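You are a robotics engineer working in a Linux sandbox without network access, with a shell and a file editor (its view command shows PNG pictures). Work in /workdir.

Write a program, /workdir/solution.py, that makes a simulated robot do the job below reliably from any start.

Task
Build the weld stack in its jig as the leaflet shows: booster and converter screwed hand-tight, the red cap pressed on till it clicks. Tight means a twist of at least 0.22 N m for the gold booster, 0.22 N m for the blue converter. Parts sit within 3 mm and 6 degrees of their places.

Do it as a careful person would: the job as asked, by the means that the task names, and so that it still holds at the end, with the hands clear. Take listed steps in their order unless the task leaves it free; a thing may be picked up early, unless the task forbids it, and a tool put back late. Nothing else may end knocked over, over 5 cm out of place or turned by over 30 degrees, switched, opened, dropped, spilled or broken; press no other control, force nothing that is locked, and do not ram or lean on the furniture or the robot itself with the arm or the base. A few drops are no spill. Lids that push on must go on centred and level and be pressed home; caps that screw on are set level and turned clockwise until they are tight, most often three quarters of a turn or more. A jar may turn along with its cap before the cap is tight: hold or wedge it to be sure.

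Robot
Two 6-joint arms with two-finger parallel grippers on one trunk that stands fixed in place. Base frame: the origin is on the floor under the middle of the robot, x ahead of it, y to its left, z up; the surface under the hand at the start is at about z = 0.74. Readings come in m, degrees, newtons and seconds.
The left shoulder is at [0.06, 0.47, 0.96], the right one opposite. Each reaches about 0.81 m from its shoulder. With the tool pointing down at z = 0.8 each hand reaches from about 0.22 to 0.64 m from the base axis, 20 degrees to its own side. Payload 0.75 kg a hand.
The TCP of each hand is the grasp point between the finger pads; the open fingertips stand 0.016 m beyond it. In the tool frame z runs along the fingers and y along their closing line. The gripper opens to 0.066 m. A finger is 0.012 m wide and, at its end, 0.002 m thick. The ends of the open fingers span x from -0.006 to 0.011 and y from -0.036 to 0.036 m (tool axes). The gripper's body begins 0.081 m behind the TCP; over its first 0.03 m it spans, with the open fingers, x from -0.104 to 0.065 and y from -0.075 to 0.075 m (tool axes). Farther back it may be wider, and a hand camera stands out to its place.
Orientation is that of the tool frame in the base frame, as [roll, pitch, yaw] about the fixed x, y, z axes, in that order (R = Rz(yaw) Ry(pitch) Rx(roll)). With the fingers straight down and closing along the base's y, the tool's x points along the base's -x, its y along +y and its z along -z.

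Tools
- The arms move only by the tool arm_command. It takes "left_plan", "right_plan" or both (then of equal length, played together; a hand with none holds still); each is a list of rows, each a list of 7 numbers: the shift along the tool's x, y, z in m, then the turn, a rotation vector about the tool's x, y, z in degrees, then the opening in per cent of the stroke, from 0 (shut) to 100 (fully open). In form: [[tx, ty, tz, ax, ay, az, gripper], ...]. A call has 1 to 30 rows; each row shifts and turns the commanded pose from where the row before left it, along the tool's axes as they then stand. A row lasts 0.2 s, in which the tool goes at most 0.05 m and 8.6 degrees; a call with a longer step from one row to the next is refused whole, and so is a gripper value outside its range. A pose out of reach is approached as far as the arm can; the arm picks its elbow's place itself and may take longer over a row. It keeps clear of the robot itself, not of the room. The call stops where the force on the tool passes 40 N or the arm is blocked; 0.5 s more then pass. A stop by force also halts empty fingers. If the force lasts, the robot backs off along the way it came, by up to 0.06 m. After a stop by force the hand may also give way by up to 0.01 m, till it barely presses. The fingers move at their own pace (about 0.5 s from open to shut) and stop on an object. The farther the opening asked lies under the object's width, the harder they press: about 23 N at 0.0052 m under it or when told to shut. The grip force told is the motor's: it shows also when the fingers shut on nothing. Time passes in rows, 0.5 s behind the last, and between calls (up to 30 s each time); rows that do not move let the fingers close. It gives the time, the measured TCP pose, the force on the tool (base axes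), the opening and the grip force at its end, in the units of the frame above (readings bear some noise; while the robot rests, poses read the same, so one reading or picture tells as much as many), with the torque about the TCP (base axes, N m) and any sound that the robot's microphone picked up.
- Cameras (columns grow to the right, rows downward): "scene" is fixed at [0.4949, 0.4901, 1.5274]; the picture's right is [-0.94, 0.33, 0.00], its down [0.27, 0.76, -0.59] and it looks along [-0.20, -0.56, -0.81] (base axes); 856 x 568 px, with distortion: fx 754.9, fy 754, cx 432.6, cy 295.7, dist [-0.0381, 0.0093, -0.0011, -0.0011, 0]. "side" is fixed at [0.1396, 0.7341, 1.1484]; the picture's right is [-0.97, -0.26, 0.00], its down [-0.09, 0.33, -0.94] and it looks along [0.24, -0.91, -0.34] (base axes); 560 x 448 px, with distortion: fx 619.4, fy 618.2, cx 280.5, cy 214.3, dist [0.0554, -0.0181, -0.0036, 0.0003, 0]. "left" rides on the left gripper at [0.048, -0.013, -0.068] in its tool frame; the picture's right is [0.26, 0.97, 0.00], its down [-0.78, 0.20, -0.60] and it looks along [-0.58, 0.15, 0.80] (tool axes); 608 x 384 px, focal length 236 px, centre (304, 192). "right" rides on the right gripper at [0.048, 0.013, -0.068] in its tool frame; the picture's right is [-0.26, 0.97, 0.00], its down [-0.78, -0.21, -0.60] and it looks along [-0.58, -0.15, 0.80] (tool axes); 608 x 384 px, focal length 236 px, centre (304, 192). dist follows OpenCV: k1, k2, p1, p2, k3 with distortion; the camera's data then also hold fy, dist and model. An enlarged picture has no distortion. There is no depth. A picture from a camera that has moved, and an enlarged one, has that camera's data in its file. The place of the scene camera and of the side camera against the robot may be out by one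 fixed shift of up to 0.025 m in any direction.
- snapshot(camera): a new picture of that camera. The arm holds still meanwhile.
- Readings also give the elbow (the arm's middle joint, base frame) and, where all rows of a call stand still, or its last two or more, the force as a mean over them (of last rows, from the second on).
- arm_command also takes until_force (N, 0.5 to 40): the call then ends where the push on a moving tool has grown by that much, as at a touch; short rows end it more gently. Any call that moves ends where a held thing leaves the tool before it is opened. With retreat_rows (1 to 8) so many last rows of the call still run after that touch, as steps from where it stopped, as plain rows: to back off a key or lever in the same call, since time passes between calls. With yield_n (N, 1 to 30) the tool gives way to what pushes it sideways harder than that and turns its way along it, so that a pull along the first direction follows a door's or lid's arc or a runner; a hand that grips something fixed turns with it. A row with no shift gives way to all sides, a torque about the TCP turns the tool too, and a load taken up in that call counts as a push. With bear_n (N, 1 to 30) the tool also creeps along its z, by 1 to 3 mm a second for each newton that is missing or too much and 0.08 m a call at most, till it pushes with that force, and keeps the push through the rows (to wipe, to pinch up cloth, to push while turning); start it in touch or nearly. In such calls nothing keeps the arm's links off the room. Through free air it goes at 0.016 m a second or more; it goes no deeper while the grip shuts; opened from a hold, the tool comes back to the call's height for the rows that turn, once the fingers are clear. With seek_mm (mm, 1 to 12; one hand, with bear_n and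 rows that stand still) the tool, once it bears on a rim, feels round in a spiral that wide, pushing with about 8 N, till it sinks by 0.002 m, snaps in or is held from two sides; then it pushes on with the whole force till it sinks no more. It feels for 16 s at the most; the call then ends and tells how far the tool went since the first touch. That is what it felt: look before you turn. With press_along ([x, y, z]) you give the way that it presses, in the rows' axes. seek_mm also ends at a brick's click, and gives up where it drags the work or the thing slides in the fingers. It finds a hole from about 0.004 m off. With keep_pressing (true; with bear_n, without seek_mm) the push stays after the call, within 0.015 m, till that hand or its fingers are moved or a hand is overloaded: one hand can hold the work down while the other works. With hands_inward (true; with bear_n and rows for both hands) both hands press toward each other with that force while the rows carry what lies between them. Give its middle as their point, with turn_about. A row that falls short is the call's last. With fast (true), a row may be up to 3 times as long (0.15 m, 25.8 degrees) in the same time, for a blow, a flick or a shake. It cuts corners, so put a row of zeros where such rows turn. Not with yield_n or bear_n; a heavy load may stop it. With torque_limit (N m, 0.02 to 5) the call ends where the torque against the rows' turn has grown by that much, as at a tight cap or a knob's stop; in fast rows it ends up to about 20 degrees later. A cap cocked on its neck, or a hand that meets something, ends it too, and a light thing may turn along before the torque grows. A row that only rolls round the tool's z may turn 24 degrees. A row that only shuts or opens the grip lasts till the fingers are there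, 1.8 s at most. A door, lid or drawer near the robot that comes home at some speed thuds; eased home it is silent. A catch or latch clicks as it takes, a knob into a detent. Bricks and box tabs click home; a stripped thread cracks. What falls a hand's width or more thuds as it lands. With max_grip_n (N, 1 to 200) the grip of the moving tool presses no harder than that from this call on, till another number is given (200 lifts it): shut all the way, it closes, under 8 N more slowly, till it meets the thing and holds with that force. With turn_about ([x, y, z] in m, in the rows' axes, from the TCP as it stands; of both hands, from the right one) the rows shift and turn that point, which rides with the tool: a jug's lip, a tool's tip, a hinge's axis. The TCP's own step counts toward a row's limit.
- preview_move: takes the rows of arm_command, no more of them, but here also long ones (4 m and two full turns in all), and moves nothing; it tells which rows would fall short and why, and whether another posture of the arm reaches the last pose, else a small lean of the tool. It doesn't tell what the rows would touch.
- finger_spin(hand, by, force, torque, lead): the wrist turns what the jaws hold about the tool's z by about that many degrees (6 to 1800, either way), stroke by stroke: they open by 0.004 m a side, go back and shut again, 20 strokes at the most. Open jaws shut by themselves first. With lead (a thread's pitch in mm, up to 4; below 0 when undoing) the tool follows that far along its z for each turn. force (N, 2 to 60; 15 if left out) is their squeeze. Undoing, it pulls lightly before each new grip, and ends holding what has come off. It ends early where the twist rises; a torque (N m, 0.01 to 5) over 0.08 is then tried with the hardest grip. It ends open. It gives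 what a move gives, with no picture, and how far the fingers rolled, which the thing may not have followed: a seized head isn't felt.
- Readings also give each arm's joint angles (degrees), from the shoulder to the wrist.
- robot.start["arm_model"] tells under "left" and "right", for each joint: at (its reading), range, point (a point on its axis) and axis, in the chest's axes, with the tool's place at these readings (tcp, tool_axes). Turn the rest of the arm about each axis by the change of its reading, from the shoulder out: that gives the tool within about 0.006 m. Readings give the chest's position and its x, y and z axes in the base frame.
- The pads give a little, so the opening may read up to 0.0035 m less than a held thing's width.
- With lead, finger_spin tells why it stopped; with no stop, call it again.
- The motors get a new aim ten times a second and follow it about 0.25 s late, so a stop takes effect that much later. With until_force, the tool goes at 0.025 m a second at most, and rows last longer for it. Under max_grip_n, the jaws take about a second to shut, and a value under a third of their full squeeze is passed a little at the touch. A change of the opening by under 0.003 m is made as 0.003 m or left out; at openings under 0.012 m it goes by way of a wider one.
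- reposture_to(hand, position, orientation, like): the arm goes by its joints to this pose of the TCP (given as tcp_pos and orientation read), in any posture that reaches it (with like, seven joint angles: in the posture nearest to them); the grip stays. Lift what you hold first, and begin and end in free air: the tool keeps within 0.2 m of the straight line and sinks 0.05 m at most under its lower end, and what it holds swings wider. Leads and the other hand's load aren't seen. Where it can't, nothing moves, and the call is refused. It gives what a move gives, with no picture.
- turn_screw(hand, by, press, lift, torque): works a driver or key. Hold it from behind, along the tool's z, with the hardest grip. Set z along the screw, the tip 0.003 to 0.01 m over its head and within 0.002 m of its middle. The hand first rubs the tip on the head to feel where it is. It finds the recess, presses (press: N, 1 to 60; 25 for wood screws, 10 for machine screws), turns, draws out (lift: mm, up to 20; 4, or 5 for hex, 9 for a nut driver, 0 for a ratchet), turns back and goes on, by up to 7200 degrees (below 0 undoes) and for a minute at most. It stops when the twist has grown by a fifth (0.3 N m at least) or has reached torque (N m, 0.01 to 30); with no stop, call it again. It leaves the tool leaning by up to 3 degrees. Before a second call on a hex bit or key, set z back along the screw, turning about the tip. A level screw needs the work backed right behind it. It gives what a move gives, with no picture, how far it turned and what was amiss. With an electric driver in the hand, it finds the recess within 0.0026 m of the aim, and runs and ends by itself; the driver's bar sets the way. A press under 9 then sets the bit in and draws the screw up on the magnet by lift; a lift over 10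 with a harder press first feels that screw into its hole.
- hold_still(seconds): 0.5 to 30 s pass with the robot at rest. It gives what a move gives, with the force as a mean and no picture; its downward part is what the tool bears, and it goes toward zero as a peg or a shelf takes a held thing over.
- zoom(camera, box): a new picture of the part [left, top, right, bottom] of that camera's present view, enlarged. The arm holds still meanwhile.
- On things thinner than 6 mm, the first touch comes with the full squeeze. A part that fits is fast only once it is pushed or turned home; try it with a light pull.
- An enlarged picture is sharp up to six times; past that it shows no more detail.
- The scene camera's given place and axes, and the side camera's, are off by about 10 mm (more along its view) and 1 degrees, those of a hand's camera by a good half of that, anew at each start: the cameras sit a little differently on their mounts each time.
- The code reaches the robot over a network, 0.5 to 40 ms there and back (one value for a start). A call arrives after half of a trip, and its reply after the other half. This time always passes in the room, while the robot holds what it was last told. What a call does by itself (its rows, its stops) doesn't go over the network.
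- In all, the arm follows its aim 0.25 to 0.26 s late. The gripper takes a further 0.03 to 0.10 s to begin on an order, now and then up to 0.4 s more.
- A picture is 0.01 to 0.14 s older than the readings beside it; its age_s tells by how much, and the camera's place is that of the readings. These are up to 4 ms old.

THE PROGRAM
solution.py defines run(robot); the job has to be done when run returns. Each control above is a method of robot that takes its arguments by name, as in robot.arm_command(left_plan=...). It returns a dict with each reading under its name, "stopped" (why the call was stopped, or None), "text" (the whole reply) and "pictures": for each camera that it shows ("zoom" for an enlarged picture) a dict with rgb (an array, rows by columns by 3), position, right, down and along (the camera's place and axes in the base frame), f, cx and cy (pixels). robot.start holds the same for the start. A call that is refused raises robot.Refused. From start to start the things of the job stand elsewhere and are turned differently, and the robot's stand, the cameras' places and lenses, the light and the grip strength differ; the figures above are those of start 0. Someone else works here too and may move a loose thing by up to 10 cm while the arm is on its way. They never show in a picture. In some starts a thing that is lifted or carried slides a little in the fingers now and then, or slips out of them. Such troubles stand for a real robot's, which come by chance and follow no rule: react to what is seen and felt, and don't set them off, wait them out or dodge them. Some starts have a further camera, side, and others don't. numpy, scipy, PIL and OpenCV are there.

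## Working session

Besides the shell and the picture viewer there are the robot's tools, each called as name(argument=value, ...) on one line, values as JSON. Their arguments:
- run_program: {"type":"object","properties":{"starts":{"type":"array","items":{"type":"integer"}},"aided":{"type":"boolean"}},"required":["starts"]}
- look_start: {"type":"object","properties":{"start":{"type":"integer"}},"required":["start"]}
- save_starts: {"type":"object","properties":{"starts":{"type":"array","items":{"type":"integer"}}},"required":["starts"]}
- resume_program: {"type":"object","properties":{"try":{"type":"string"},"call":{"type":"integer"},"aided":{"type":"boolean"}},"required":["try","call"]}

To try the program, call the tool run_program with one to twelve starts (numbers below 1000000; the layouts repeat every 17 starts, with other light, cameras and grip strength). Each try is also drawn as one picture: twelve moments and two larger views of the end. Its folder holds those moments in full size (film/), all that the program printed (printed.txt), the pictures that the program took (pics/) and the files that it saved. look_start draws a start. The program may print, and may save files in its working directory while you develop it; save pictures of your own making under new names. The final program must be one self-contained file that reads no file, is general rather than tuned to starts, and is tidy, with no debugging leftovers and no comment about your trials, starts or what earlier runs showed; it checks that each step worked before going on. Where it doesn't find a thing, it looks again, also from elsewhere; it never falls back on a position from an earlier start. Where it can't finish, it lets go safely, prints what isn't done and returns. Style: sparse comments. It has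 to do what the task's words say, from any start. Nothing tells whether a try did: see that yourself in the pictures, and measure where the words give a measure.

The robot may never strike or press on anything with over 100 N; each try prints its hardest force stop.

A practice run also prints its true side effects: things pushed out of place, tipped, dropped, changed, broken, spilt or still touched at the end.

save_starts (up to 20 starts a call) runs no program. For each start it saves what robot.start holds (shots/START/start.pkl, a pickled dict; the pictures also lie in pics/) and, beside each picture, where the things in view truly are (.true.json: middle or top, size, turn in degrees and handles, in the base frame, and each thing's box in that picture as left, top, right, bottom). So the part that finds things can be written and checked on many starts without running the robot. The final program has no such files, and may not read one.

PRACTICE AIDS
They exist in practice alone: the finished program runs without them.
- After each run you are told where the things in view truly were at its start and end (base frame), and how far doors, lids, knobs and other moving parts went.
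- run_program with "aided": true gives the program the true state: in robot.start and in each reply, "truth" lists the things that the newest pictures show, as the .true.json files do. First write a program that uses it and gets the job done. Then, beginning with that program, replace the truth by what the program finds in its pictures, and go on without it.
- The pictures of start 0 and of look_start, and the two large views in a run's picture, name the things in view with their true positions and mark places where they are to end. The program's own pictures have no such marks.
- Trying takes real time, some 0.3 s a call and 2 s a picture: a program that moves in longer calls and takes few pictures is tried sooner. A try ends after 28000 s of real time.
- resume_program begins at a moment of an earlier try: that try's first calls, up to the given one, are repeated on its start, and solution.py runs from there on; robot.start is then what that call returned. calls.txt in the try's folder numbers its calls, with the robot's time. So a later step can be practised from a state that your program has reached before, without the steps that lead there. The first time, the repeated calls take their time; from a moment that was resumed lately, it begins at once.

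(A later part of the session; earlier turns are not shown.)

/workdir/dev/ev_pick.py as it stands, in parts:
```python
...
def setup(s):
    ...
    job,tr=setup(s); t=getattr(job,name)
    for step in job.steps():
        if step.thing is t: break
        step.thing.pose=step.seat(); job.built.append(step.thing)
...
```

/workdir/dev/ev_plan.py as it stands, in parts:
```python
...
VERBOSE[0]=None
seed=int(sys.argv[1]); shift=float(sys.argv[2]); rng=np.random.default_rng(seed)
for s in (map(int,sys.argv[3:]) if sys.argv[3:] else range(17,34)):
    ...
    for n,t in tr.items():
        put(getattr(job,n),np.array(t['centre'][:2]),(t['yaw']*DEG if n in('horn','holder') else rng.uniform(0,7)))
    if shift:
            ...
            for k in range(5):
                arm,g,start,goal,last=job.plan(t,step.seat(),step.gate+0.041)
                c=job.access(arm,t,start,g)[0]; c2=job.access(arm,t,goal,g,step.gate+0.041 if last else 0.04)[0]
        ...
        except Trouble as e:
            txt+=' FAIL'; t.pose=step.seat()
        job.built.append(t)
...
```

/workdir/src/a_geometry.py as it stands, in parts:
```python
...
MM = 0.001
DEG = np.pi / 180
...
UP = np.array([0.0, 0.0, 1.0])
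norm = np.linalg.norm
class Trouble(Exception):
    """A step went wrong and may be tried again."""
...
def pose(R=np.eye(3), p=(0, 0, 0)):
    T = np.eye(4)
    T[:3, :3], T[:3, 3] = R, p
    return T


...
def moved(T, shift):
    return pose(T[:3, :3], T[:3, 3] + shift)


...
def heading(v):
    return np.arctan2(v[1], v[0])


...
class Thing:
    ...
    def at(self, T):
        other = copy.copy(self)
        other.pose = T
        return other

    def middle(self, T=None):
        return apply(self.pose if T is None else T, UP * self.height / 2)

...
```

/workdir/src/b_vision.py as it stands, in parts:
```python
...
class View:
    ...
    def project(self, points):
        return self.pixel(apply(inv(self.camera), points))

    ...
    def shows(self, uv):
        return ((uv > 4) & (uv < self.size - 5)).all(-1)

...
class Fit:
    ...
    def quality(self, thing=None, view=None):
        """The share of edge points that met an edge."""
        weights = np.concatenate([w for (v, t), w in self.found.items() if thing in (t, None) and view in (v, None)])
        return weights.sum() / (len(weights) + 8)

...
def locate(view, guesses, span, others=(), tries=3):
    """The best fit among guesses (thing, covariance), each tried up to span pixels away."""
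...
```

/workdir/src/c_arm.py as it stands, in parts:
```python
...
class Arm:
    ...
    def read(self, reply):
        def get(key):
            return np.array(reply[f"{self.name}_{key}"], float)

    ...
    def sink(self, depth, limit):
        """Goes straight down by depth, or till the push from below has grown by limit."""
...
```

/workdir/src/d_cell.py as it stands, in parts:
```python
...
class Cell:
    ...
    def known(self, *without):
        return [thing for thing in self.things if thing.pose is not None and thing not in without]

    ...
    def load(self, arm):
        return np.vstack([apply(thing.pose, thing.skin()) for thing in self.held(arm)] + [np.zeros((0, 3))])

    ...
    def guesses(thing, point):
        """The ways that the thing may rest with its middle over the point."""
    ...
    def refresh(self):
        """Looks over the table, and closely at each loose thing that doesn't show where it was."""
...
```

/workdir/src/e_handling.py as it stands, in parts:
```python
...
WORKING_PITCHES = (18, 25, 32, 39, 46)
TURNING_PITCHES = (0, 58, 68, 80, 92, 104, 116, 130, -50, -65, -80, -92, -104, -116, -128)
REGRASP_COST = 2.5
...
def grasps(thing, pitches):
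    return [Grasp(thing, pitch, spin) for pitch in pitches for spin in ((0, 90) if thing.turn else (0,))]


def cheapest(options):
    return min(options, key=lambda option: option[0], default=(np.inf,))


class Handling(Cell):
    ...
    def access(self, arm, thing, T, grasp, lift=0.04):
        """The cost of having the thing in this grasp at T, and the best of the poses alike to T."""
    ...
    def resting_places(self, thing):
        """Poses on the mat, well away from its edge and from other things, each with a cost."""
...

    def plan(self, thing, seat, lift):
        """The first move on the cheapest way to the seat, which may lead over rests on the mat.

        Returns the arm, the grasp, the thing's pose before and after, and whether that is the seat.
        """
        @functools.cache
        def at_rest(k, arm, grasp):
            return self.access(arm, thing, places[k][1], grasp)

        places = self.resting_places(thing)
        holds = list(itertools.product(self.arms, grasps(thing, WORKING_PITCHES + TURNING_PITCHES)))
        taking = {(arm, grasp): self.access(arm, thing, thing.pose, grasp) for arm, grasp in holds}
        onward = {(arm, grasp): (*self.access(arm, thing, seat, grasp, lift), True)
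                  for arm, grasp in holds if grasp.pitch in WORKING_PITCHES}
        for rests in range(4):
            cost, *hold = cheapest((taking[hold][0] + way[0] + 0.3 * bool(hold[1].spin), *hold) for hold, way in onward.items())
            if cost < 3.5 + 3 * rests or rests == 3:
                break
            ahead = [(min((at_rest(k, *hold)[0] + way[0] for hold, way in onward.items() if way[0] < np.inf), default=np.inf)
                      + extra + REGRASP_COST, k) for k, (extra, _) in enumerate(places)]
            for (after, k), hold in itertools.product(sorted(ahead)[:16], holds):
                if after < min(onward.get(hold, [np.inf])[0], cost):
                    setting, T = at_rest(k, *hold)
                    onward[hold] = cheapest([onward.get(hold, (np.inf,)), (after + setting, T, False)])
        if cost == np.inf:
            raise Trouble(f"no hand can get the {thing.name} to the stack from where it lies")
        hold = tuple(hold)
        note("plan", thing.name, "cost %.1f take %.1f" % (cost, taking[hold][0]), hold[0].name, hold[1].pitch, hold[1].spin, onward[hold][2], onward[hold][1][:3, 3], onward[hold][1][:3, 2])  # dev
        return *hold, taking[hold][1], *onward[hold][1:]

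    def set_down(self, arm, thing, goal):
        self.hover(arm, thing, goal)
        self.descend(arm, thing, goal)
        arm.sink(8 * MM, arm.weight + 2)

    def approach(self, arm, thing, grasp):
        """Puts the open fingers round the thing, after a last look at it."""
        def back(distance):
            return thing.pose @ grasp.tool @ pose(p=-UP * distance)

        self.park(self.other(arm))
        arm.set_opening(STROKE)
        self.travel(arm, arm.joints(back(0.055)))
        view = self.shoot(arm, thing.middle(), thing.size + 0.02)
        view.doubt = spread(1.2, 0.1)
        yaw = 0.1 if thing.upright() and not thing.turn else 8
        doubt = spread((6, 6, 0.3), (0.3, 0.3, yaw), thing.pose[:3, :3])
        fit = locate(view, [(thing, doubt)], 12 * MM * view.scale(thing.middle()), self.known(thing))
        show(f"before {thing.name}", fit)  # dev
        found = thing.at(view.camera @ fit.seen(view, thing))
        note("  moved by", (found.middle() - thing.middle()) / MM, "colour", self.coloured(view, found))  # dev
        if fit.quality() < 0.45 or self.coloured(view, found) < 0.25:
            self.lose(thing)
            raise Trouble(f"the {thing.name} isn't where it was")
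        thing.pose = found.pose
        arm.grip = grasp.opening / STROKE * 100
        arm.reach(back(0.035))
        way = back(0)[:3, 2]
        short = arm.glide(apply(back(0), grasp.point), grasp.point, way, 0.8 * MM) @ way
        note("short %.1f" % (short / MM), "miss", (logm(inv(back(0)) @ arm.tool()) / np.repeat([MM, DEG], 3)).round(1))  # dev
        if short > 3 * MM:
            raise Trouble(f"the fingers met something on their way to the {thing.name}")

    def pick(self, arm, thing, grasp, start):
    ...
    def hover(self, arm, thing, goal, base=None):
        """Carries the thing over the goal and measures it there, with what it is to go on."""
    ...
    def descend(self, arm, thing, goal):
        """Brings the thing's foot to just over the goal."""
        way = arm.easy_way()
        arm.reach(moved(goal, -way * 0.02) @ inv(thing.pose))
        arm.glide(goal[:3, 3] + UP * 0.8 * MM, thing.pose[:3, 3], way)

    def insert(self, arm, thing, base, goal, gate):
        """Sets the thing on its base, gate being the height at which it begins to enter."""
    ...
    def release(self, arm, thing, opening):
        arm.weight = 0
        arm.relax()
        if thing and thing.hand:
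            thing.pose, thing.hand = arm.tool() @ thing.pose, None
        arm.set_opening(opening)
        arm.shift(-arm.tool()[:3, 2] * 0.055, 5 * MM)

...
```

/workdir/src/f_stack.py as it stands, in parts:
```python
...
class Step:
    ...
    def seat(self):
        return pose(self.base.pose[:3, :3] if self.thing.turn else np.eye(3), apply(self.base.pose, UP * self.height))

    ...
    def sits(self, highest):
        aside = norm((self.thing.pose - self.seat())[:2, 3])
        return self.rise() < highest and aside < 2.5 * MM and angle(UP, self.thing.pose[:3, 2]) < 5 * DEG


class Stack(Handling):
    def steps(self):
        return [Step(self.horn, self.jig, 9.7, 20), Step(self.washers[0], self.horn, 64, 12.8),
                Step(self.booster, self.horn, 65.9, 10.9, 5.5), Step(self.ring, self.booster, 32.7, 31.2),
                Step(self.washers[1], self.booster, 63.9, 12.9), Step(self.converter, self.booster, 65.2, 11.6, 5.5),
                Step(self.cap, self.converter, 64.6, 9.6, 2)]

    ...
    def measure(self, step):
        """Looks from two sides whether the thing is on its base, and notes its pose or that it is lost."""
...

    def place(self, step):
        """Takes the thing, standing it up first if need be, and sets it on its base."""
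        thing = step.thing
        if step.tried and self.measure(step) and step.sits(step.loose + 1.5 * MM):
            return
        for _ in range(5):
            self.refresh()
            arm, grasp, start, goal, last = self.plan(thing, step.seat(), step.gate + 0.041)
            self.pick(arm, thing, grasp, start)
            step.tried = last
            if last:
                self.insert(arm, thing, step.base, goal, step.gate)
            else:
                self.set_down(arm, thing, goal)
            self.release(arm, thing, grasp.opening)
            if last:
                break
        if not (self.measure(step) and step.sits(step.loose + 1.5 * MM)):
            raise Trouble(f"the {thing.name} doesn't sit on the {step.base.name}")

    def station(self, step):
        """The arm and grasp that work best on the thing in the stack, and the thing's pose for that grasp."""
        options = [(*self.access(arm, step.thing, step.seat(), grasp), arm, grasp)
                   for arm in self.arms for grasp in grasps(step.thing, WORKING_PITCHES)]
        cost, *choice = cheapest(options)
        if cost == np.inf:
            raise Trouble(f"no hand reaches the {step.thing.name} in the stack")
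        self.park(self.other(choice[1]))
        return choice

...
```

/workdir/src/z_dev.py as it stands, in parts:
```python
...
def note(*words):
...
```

```bash
cd /workdir && cat > dev/edit.py <<'EOF'
def sub(path, old, new, count=1):
    path='/workdir/src/'+path if '/' not in path else path
    s=open(path).read()
    assert old in s, (path, old)
    open(path,'w').write(s.replace(old,new,count))
def between(path, start, end, new):
    path='/workdir/src/'+path if '/' not in path else path
    s=open(path).read(); a=s.index(start); b=s.index(end,a) if end else len(s)
    open(path,'w').write(s[:a]+new+s[b:])
EOF
python3 - <<'EOF'
exec(open('/workdir/dev/edit.py').read())
p='e_handling.py'
between(p,'    def plan(self, thing, seat, lift):','    def set_down(self','''    def takings(self, thing):
        """For each arm and grasp, the cost of taking the thing from where it is, and its pose for that."""
        return {(arm, grasp): self.access(arm, thing, thing.pose, grasp)
                for arm in self.arms for grasp in grasps(thing, WORKING_PITCHES + TURNING_PITCHES)}

    def plan(self, thing, seat, lift):
        """The first move on the cheapest way to the seat, which may lead over rests on the mat.

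        Returns the arm, the grasp, the thing's pose before and after, and whether that is the seat.
        """
        @functools.cache
        def at_rest(k, arm, grasp):
            return self.access(arm, thing, places[k][1], grasp)

        places, taking = dict(enumerate(self.resting_places(thing))), self.takings(thing)
        onward = {(arm, grasp): (*self.access(arm, thing, seat, grasp, lift), True) if grasp.pitch in WORKING_PITCHES
                  else (np.inf,) for arm, grasp in taking}
        for rests in range(4):
            cost, hold = cheapest((taking[hold][0] + way[0] + 0.3 * bool(hold[1].spin), hold) for hold, way in onward.items())
            if cost < 3.5 + 3 * rests or rests == 3:
                break
            ways = [(hold, way[0]) for hold, way in onward.items() if way[0] < cost]
            ahead = [(min((at_rest(k, *hold)[0] + rest for hold, rest in ways), default=np.inf) + extra + REGRASP_COST, k)
                     for k, (extra, _) in places.items()]
            for after, k in sorted(ahead)[:24]:
                for hold in onward:
                    if after < min(onward[hold][0], cost):
                        setting, T = at_rest(k, *hold)
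                        onward[hold] = cheapest([onward[hold], (after + setting, T, False)])
                if after < cost:
                    del places[k]
        if cost == np.inf:
            return None
        note("plan", thing.name, "cost %.1f take %.1f" % (cost, taking[hold][0]), hold[0].name, hold[1].pitch, hold[1].spin, onward[hold][2], onward[hold][1][:3, 3], onward[hold][1][:3, 2])  # dev
        return *hold, taking[hold][1], *onward[hold][1:]

    def plan_aside(self, thing):
        """A move to a free place on the mat, standing if that can be done."""
        taking = sorted(self.takings(thing).items(), key=lambda item: item[1][0])[:6]
        places = self.resting_places(thing)
        cost, *move = cheapest((first + second + extra + REGRASP_COST * (T[2, 2] < 0.99), arm, grasp, start, goal, False)
                               for (arm, grasp), (first, start) in taking if first < np.inf for extra, T in places
                               if norm(thing.middle(T) - thing.middle()) > 0.08
                               for second, goal in [self.access(arm, thing, T, grasp)])
        note("aside", thing.name, "%.1f" % cost)  # dev
        return move if cost < np.inf else None

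    def shift(self, thing, arm, grasp, start, goal, _):
        """Moves the thing from one rest on the mat to another."""
        self.pick(arm, thing, grasp, start)
        self.hover(arm, thing, goal)
        self.descend(arm, thing, goal)
        arm.sink(8 * MM, arm.weight + 2)
        self.release(arm, thing, grasp.opening)

''')
between(p,'    def set_down(self','    def approach(self','')
p='f_stack.py'
between(p,'    def place(self, step):','    def station(self','''    def hemmed_in(self, steps):
        """The things that the growing stack would make much harder to take."""
        def cost(thing):
            return min(cost for cost, _ in self.takings(thing).values())

        found, future = [], copy.deepcopy(self.jig)
        things, stack = self.things, {self.jig: self.jig}
        for step in steps:
            thing = step.thing
            if thing not in self.built + self.washers and len(stack) > 1:
                now = cost(thing)
                self.things = [stack.get(other, other) for other in things]
                later = cost(thing)
                self.things = things
                note("  hemmed", thing.name, now, later)  # dev
                found += [thing] * bool(later > max(now + 1.5, 4))
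            stack[thing] = thing.at(moved(stack[step.base].pose, UP * step.height))
        return found

    def make_room(self, steps):
        self.refresh()
        for thing in self.hemmed_in(steps):
            if move := self.plan_aside(thing):
                self.shift(thing, *move)
                self.refresh()

    def next_move(self, step):
        """A move for the step's thing or, where there is none, for a neighbour that may be in the way."""
        thing = step.thing
        if move := self.plan(thing, step.seat(), step.gate + 0.041):
            return thing, move
        gaps = {other: norm(other.middle() - thing.middle()) for other in self.known(thing, self.jig, self.holder, *self.washers, *self.built)}
        for other in sorted(gaps, key=gaps.get):
            if gaps[other] < 0.2 and (move := self.plan_aside(other)):
                return other, move
        raise Trouble(f"no hand can get the {thing.name} to the stack from where it lies")

    def place(self, step):
        """Takes the thing, standing it up first if need be, and sets it on its base."""
        if step.tried and self.measure(step) and step.sits(step.loose + 1.5 * MM):
            return
        step.tried = False
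        for _ in range(6):
            self.refresh()
            thing, move = self.next_move(step)
            arm, grasp, start, goal, last = move
            if last:
                self.pick(arm, thing, grasp, start)
                step.tried = True
                self.insert(arm, thing, step.base, goal, step.gate)
                self.release(arm, thing, grasp.opening)
                break
            self.shift(thing, *move)
        if not (step.tried and self.measure(step) and step.sits(step.loose + 1.5 * MM)):
            raise Trouble(f"the {step.thing.name} doesn't sit on the {step.base.name}")

''')
sub(p,'found, future = [], copy.deepcopy(self.jig)\n        things, stack = self.things, {self.jig: self.jig}','found, things, stack = [], self.things, {self.jig: self.jig}')
EOF
cat > dev/truedir.py <<'EOF'
exec(open('/workdir/dev/ev_pick.py').read().split("if __name__")[0])
import json
out={}
for s in range(17,34):
    job,tr=setup(s); out[s]={}
    for name in ('booster','converter'):
        t=getattr(job,name); best=None
        for v in job.surveys[0][2:]+job.surveys[2][2:]+job.surveys[0][:2]:
            if not v.shows(v.project(t.middle())): continue
            g=[x for x in job.guesses(t,t.middle()) if abs(x[0].pose[2,2])<.9]
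            f=locate(v,g,6,tries=5)
            if best is None or f.quality()>best.quality(): best=f
        out[s][name]=float(heading(best.pose(best.things[0])[:3,2])); print(s,name,round(out[s][name]/DEG),'%.2f'%best.quality(),end='; ')
json.dump(out,open('/workdir/dev/dirs.json','w'))
EOF
python3 dev/truedir.py
python3 - <<'EOF'
exec(open('/workdir/dev/edit.py').read())
p='/workdir/dev/ev_plan.py'
sub(p,"else rng.uniform(0,7)))","else rng.uniform(0,7) if seed else DIRS[str(s)].get(n,0)))")
sub(p,"seed=int","import json; DIRS=json.load(open('/workdir/dev/dirs.json'))\nseed=int")
sub(p,"    for step in job.steps():\n","""    for t in job.hemmed_in(job.steps()):
        m=job.plan_aside(t); out.append('EARLY '+t.name[:4]+(f' {m[0].name[0]}{m[1].pitch}' if m else ' none'))
        if m: t.pose=m[3]
    for step in job.steps():
""")
sub(p,"arm,g,start,goal,last=job.plan(t,step.seat(),step.gate+0.041)","t,(arm,g,start,goal,last)=job.next_move(step); txt+='' if t is step.thing else ' ASIDE-'+t.name[:4]")
sub(p,"txt+=' FAIL'; t.pose","txt+=' FAIL'; t=step.thing; t.pose")
EOF
python3 dev/ev_plan.py 0 0
```

```text
17 booster -90 0.65; 17 converter -69 0.70; 18 booster -5 0.77; 18 converter -31 0.74; 19 booster -19 0.77; 19 converter 125 0.74; 20 booster -54 0.77; 20 converter -160 0.70; 21 booster -61 0.70; 21 converter -140 0.71; 22 booster 35 0.80; 22 converter 5 0.73; 23 booster 24 0.65; 23 converter -138 0.72; 24 booster 26 0.73; 24 converter -149 0.72; 25 booster 120 0.75; 25 converter -55 0.76; 26 booster 138 0.76; 26 converter -131 0.71; 27 booster -105 0.74; 27 converter 64 0.75; 28 booster 65 0.74; 28 converter -5 0.74; 29 booster -33 0.63; 29 converter 124 0.77; 30 booster 88 0.75; 30 converter -110 0.65; 31 booster -92 0.78; 31 converter 85 0.76; 32 booster -119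 0.68; 32 converter -145 0.72; 33 booster -124 0.77; 33 converter -34 0.70; 17 horn r32(0.4,0.9)|firs l25(1.2,0.4)|boos r68(2.0,0.2) r25(0.2,0.1) [r32 90]|ring l25(1.8,0.2)|seco l25(0.6,0.1)|conv r46(1.7,0.4) [r32 90]|cap r25(1.4,0.1) [r25] 3s
18 horn l46(0.8,2.6)|firs l32(0.7,0.9)|boos r104(0.7,0.4) r68(0.4,0.2) r32(0.4,0.1) [r32 90]|ring r25(2.0,0.4)|seco l32(0.6,0.4)|conv l116(1.0,0.6) l46(1.0,0.2) [r32 90]|cap r32(1.7,0.0) [r32] 8s
19 horn r39s(2.0,0.7)|firs r39(3.2,0.6)|boos l104(0.4,0.5) l68(0.5,0.7) r18(0.0,0.0) [r18 90]|ring r18(1.5,0.0)|seco l46(1.6,1.1)|conv r80(0.4,0.0) r46(0.7,0.5) [r25 90]|cap r18(1.1,0.0) [r18] 8s
20 horn r39s(2.6,1.1)|firs l25(0.5,0.4)|boos r68(0.6,0.2) r25(0.3,0.0) [l32 90]|ring l25(1.8,0.2)|seco l25(0.5,0.1)|conv r-80(0.0,0.2) r46(1.2,0.4) [r25 90]|cap r25(1.6,0.0) [r25] 8s
21 horn l32(0.8,1.3)|firs l25(0.5,0.3)|boos l130(2.6,0.9) l68(0.5,0.3) l25(0.2,0.1) [l32 90]|ring l25(1.9,0.1)|seco l25(0.5,0.1)|conv r-80(0.0,0.4) r46(0.9,0.3) [l32 90]|cap r46(2.0,0.1) [l32] 8s
22 horn r18(0.6,0.4)|firs l18(0.2,0.3)|boos r68(1.7,0.5) r18(0.1,0.0) [r25 90]|ring l18(1.6,0.1)|seco l18(0.2,0.1)|conv r46(2.6,0.5) [r18 90]|cap r18(1.3,0.0) [r18] 3s
23 horn l32(0.7,1.2)|firs l25(0.3,0.5)|boos FAIL [r32 90]|ring l25(1.8,0.2)|seco l25(0.4,0.2)|conv r-92(0.1,0.3) r46(0.9,0.4) [r25 90]|cap r25(1.3,0.0) [r25] 8s
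24 horn r25s(0.5,0.5)|firs l25(0.4,0.1)|boos r104(0.2,0.3) r68(0.4,0.2) r18(0.0,0.0) [r18 90]|ring l18(1.5,0.1)|seco l18(0.3,0.1)|conv r-80(0.1,0.2) r46(1.1,0.5) [r18 90]|cap r18(2.3,0.0) [r18] 8s
25 horn r32s(0.7,0.6)|firs r32(2.0,0.4)|boos r116(7.2,0.7) r68(0.4,0.2) r18(0.0,0.0) [r18 90]|ring r18(1.3,0.0)|seco r39(3.9,0.4)|conv r46(1.1,0.5) [r18 90]|cap r18(1.3,0.0) [r18] 6s
26 EARLY conv r58|horn r18(0.2,0.2)|firs r25(1.0,0.2)|boos r92(0.9,0.3) r68(0.3,0.3) r18(0.1,0.0) [r18 90]|ring r25(2.5,0.1)|seco r32(1.7,0.3)|conv r18(0.1,0.0) [r18 90]|cap r18(1.3,0.0) [r18] 7s
27 horn r18s(0.0,0.1)|firs l46(2.2,2.2)|boos r68(1.1,0.2) r18(0.1,0.0) [r18 90]|ring r32(3.2,0.2)|seco l46(1.6,0.9)|conv r-116(0.9,0.4) r46(0.9,0.5) [r18 90]|cap r18(1.2,0.0) [r18] 5s
28 horn l46(1.3,1.4)|firs l32(1.5,0.3)|boos r116(0.8,0.7) r68(0.4,0.3) r25(0.3,0.0) [r32 90]|ring l25(1.8,0.3)|seco l32(1.1,0.0)|conv r46(2.6,0.4) [r32 90]|cap r25(1.3,0.1) [r25] 5s
29 horn l32(0.5,1.2)|firs l32(1.3,0.3)|boos r116(8.0,0.8) r68(0.5,0.8) r25(0.4,0.0) [r25 90]|ring l25(1.7,0.3)|seco l25(0.6,0.2)|conv r80(0.9,0.0) r46(0.8,0.4) [r25 90]|cap r25(1.4,0.0) [r25] 9s
30 EARLY ring r32|horn r18s(0.2,0.1)|firs l46(1.4,2.3)|boos r68(0.6,0.3) r18(0.1,0.0) [r18 90]|ring r18(1.4,0.0)|seco l46(1.2,0.9)|conv r46(4.9,0.5) [r25 90]|cap r32(3.1,0.0) [r18] 5s
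31 horn r25(0.7,1.1)|firs l25(0.5,0.4)|boos r68(3.1,0.2) r25(0.2,0.0) [r32 90]|ring r25(1.8,0.0)|seco l25(0.5,0.1)|conv r-128(3.1,0.3) r46(1.2,0.4) [r32 90]|cap l32(2.3,0.0) [r25] 7s
32 horn r32s(0.8,0.7)|firs l39(1.4,1.7)|boos r68(1.7,0.3) r25(0.2,0.0) [r32 90]|ring l46(2.3,1.1)|seco l39(1.2,1.1)|conv r-65(1.7,0.6) r46(0.9,0.3) [r25 90]|cap r25(1.4,0.1) [r25] 4s
33 horn l32(0.5,1.2)|firs l25(0.6,0.7)|boos r-116(0.5,0.5) r68(0.6,1.1) r18(0.3,0.0) [r18 90]|ring l32(2.2,0.1)|seco l32(0.7,0.0)|conv r92(1.6,2.1) r46(0.8,0.5) [r18 90]|cap r18(1.2,0.0) [r18] 10s
```

```bash
cd /workdir && ls && wc -l src/* dev/*.py && cat src/a_geometry.py
```

```text
build.py
dev
pics
runs
shots
solution.py
src
src_bak_038
start0
   301 src/a_geometry.py
   220 src/b_vision.py
   277 src/c_arm.py
   420 src/d_cell.py
   276 src/e_handling.py
   228 src/f_stack.py
    19 src/n_run.py
    99 src/z_dev.py
    23 dev/ana1.py
    37 dev/ana2.py
    32 dev/ana3.py
    18 dev/ana4.py
    18 dev/col1.py
    10 dev/collect.py
     9 dev/edit.py
    15 dev/ev_heat.py
    28 dev/ev_pick.py
    51 dev/ev_plan.py
    46 dev/exp1.py
    20 dev/exp2.py
    43 dev/exp3.py
    36 dev/exp4.py
    26 dev/exp5.py
    16 dev/exp6.py
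    19 dev/exp7.py
     8 dev/exp8.py
    23 dev/full.py
    49 dev/kin.py
    12 dev/layouts.py
     3 dev/lib.py
    34 dev/models.py
    13 dev/mont.py
    13 dev/plot.py
    61 dev/shape.py
    15 dev/sv.py
    12 dev/t1.py
    15 dev/t2.py
     9 dev/t3.py
     6 dev/t4.py
    14 dev/truedir.py
   175 dev/vis.py
  2749 total
"""Builds the weld stack in its jig: horn, washer, booster, ring, washer, converter, cap.

The arms are calibrated against the jig, which also fixes the frame used throughout.
Things are found by colour and measured by fitting their edges. One hand works while the
other one's camera watches from the side.
"""
import copy
import functools
import itertools

import cv2
import numpy as np
from scipy.linalg import block_diag
from scipy.optimize import least_squares
from scipy.spatial import ConvexHull
from scipy.spatial.transform import Rotation

MM = 0.001
DEG = np.pi / 180
TABLE = 0.74
UP = np.array([0.0, 0.0, 1.0])
norm = np.linalg.norm


class Trouble(Exception):
    """A step went wrong and may be tried again."""


# ---------------------------------------------------------------- poses

def rot_x(a):
    c, s = np.cos(a), np.sin(a)
    return np.array([[1, 0, 0], [0, c, -s], [0, s, c]])


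def rot_y(a):
    c, s = np.cos(a), np.sin(a)
    return np.array([[c, 0, s], [0, 1, 0], [-s, 0, c]])


def rot_z(a):
    c, s = np.cos(a), np.sin(a)
    return np.array([[c, -s, 0], [s, c, 0], [0, 0, 1]])


def rot(vector):
    return cv2.Rodrigues(np.array(vector, float))[0]


def pose(R=np.eye(3), p=(0, 0, 0)):
    T = np.eye(4)
    T[:3, :3], T[:3, 3] = R, p
    return T


def inv(T):
    return pose(T[:3, :3].T, -T[:3, :3].T @ T[:3, 3])


def expm(x):
    return pose(rot(x[3:]), x[:3])


def logm(T):
    return np.concatenate([T[:3, 3], Rotation.from_matrix(T[:3, :3]).as_rotvec()])


def moved(T, shift):
    return pose(T[:3, :3], T[:3, 3] + shift)


def apply(T, points):
    return points @ T[:3, :3].T + T[:3, 3]


def unit(v):
    return v / (norm(v, axis=-1, keepdims=True) + 1e-12)


def heading(v):
    return np.arctan2(v[1], v[0])


def angle(a, b):
    return np.arctan2(norm(np.cross(a, b)), a @ b)


def leaning(azimuth, tilt):
    """Tool axes with the fingers tilted from straight down towards azimuth, camera beneath."""
    return rot_z(azimuth) @ rot_y(np.pi - tilt)


def spread(mm, degrees, R=np.eye(3)):
    """Covariance of a pose with axes R, from its deviations along and about the outer axes."""
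    sd = np.concatenate([np.broadcast_to(mm, 3) * MM, np.broadcast_to(degrees, 3) * DEG])
    turn = block_diag(R, R)
    return turn.T @ np.diag(sd ** 2) @ turn


# ---------------------------------------------------------------- shapes

class Profile:
    """A solid given by a closed outline in mm that runs from the bottom outwards and up."""

    def __init__(self, outline, at=(0, 0), faint=()):
        self.outline = np.array(outline, float) * MM
        self.at = np.array([*at, 0]) * MM
        self.faint = faint
        self.sides = list(zip(self.outline, np.roll(self.outline, -1, 0)))
        half = np.broadcast_to(self.outline[:, :-1].max(0), 2)
        self.box = np.array([[*-half, self.outline[:, -1].min()], [*half, self.outline[:, -1].max()]])

    def blocks(self, start, way, length):
        start = start - self.at
        ends = (self.box[:, None] - start) / np.where(abs(way) < 1e-9, 1e-9, way)
        near = np.maximum(ends.min(0).max(1), 1.2 * MM)
        far = np.minimum(ends.max(0).min(1), length)
        hit = far > near
        steps = near[hit, None] + (far - near)[hit, None] * np.linspace(0.02, 0.99, 28) ** 1.4
        points = start[hit, None] + way[hit, None] * steps[..., None]
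        inside = np.zeros(steps.shape, bool)
        z = points[..., 2]
        for a, b in self.sides:
            if a[-1] != b[-1]:
                section = a + ((z - a[-1]) / (b[-1] - a[-1]))[..., None] * (b - a)
                inside ^= ((a[-1] > z) != (b[-1] > z)) & self.within(points, section)
        hit[hit] = inside.any(1)
        return hit


class Lathe(Profile):
    """Outline of (radius, z)."""

    @staticmethod
    def within(points, section):
        return np.hypot(points[..., 0], points[..., 1]) < section[..., 0]

    def edges(self, eye):
        eye = eye - self.at
        turn = np.arange(48) * 2 * np.pi / 48
        ring = np.stack([np.cos(turn), np.sin(turn), 0 * turn], 1)
        along = np.linspace(0.08, 0.92, 12)[:, None]
        normals = [unit(np.array([b[1] - a[1], a[0] - b[0]])) for a, b in self.sides]
        for i, ((r, z), (r2, z2)) in enumerate(self.sides):
            if r > 0 and i not in self.faint:
                points = ring * r + UP * z
                facing = [((ring * n[0] + UP * n[1]) * (eye - points)).sum(1) > 0
                          for n in (normals[i - 1], normals[i])]
                shown = facing[0] | facing[1]
                yield points[shown] + self.at, ring[shown] @ rot_z(np.pi / 2).T
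            if r == r2 and z2 - z > 3 * MM and r < norm(eye[:2]):
                for side in (1, -1):
                    out = rot_z(heading(eye) + side * np.arccos(r / norm(eye[:2])))[:, 0]
                    yield out * r + UP * (z + along * (z2 - z)) + self.at, np.tile(UP, (12, 1))


class Block(Profile):
    """Outline of (half length, half width, z)."""

    @staticmethod
    def within(points, section):
        return (abs(points[..., :2]) < section[..., :2]).all(-1)

    def edges(self, eye):
        axes = np.eye(3)

        def shown(point, *faces):
            for i, k, side in faces:
                a, b = self.sides[i]
                if (eye - point) @ (axes[k] * side * (b[2] - a[2]) + UP * (a[k] - b[k])) > 0:
                    return True
            return False

        across, along = np.linspace(-0.88, 0.88, 16)[:, None], np.linspace(0.15, 0.85, 6)[:, None]
        for i, (a, b) in enumerate(self.sides):
            if a[0] == 0:
                continue
            for k, side in itertools.product((0, 1), (1, -1)):
                middle = axes[k] * side * a[k] + UP * a[2]
                if i not in self.faint and shown(middle, (i - 1, k, side), (i, k, side)):
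                    yield middle + across * axes[1 - k] * a[1 - k], np.tile(axes[1 - k], (16, 1))
            for corner in itertools.product((1, -1), (1, -1), (1,)):
                if abs(b[2] - a[2]) > 4 * MM and shown(a * corner, (i, 0, corner[0]), (i, 1, corner[1])):
                    yield (a + along * (b - a)) * corner, np.tile(unit((b - a) * corner), (6, 1))


class Wire:
    """Straight edges between pairs of points in mm."""

    def __init__(self, pairs):
        self.pairs = np.array(pairs, float) * MM

    def edges(self, eye):
        for a, b in self.pairs:
            yield a + np.linspace(0.06, 0.94, 24)[:, None] * (b - a), np.tile(unit(b - a), (24, 1))

    def blocks(self, start, way, length):
        return np.zeros(len(start), bool)


class Hull:
    """A convex piece of the hand, from sections (z, x from, x to, y from, y to) in mm."""

    def __init__(self, *sections):
        rings = np.array([[(x0, y0, z), (x1, y0, z), (x1, y1, z), (x0, y1, z)]
                          for z, x0, x1, y0, y1 in sections], float) * MM
        self.planes = ConvexHull(rings.reshape(-1, 3)).equations
        pairs = [(ring[k - 1], ring[k]) for ring in rings[[0, -1]] for k in range(4)]
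        pairs += [pair for a, b in zip(rings, rings[1:]) for pair in zip(a, b)]
        points = [np.linspace(a, b, 2 + int(norm(b - a) / (8 * MM - 0.15 * a[2]))) for a, b in pairs]
        self.points = np.unique(np.vstack(points).round(5), axis=0)

    def blocks(self, start, way, length):
        depth = start @ self.planes[:, :3].T + self.planes[:, 3] - 0.7 * MM
        rate = way @ self.planes[:, :3].T
        cross = -depth / np.where(abs(rate) < 1e-9, 1e-9, rate)
        near = np.where(rate < 0, cross, 0).max(1)
        far = np.where(rate >= 0, cross, np.inf).min(1)
        return np.maximum(near, 0) < np.minimum(far, length)


# ---------------------------------------------------------------- the things

class Thing:
    """Its pose is in the jig-fixed base frame or, while a hand holds it, in that tool's frame."""

    def __init__(self, name, solids, bounds=(), colour=None, rests=(pose(),), turn=0):
        self.name, self.solids, self.colour, self.rests, self.turn = name, solids, colour, rests, turn
        self.bounds = np.array(bounds, float) * MM
        self.height = max((b[-1] for b in self.bounds), default=0)
        self.radius = max((np.hypot(b[0], b[1]) + b[2] for b in self.bounds), default=0)
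        self.size = np.hypot(self.radius, self.height / 2)
        self.pose = self.hand = self.taken_at = None

    def at(self, T):
        other = copy.copy(self)
        other.pose = T
        return other

    def middle(self, T=None):
        return apply(self.pose if T is None else T, UP * self.height / 2)

    def upright(self):
        return self.pose[2, 2] > 0.99

    def alike(self, T):
        """The poses in which it looks as it does at T."""
        return [T @ pose(rot_z(turn * DEG)) for turn in range(0, 360, self.turn or 15)]

    def skin(self):
        """Points on its bounds (half length, half width, rounding, z from, z to), in its own frame."""
        turn = np.arange(12) * np.pi / 6 + 0.01
        ring = np.stack([np.cos(turn), np.sin(turn)], 1)
        return np.array([(*xy, z) for hx, hy, r, *zs in self.bounds for z in zs
                         for xy in np.sign(ring) * (hx, hy) + ring * r])

    def distance(self, points):
        local = apply(inv(self.pose), points)[:, None]
        half, rounding, low, high = self.bounds[:, :2], *self.bounds[:, 2:].T
        off = abs(local[..., :2]) - half
        flat = norm(np.maximum(off, 0), axis=2) + np.minimum(off.max(2), 0) - rounding
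        tall = np.maximum(low - local[..., 2], local[..., 2] - high)
        outside = np.hypot(np.maximum(flat, 0), np.maximum(tall, 0))
        return (outside + np.minimum(np.maximum(flat, tall), 0)).min(1)


def lying(tilt, height):
    return pose(rot_y(tilt * DEG), UP * height * MM)


def make_things():
    jig = Thing("jig", [
        Block([(0, 0, 0.7), (68, 45, 0.7), (68, 45, 8.7), (67, 44, 9.7), (0, 0, 9.7)], faint=(2, 3)),
        Block([(28.5, 13.5, 9.7), (44.05, 28.05, 9.7), (44.05, 28.05, 29.6), (28.5, 13.5, 29.6)]),
        *[Lathe([(0, 9.7), (4.75, 10.8), (4.25, 11.8), (0, 11.7)], at, faint=(2,))
          for at in itertools.product((58, -58), (33, -33))]],
        [(68, 45, 0, 0, 12), (44, 28, 0, 10, 30)], "blue", turn=180)
    horn = Thing("horn", [
        Block([(0, 0, 0), (27.85, 12.85, 0), (27.85, 12.85, 31), (28, 21, 38.8), (28, 21, 63),
               (27, 20, 64), (0, 0, 64)], faint=(2,)),
        Lathe([(0, 64), (3.85, 64), (3.85, 75.8), (2.85, 76.8), (0, 76.8)])],
        [(28, 13, 0, 0, 35), (28, 21, 0, 35, 64), (0, 0, 4, 64, 77)], "grey", turn=180)
    booster = Thing("booster", [
        Lathe([(0, 10), (3.9, 10), (3.9, 0), (14.8, 0), (14.8, 27), (22.7, 27), (22.7, 32.7), (16.7, 32.7),
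               (16.7, 62.5), (15.3, 63.9), (3.8, 63.9), (3.8, 75.6), (2.6, 76.8), (0, 76.8)], faint=(1,))],
        [(0, 0, 15, 0, 27), (0, 0, 23, 27, 33), (0, 0, 17, 33, 64), (0, 0, 4, 64, 77)], "gold",
        (lying(101.8, 28.5), pose()))
    converter = Thing("converter", [
        Lathe([(0, 10), (3.9, 10), (3.9, 0), (14.9, 0), (14.9, 13.6), (18.9, 13.6), (20.75, 15.5),
               (20.75, 62.5), (19.25, 64), (4.75, 64), (4.75, 74.2), (0, 74.2)], faint=(1,))],
        [(0, 0, 15, 0, 14), (0, 0, 21, 14, 64), (0, 0, 5, 64, 74)], "blue", (lying(90, 20.7), pose()))
    ring = Thing("ring", [Lathe([(17.5, 0), (26.8, 0), (26.8, 13.7), (17.5, 13.7)])],
                 [(0, 0, 27, 0, 14)], "dark")
    cap = Thing("cap", [Lathe([(0, 0), (8.9, 0), (8.9, 15), (8, 15.9), (0, 15.9)])],
                [(0, 0, 9, 0, 16)], "red")
    washers = [Thing(f"{which} washer", [Lathe([(4.4, 0), (14.8, 0), (14.8, 1.8), (4.4, 1.8)])],
                     [(0, 0, 15, 0, 2)], "copper") for which in ("first", "second")]
    holder = Thing("holder", [Block([(0, 0, 0), (55, 28, 0), (55, 28, 5), (0, 0, 5)])],
                   [(55, 28, 0, 0, 5)], "pink", turn=180)
    leaflet = Thing("leaflet", [], [(100, 215, 0, 0, 330)])
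    return jig, horn, booster, converter, ring, cap, washers, holder, leaflet
```

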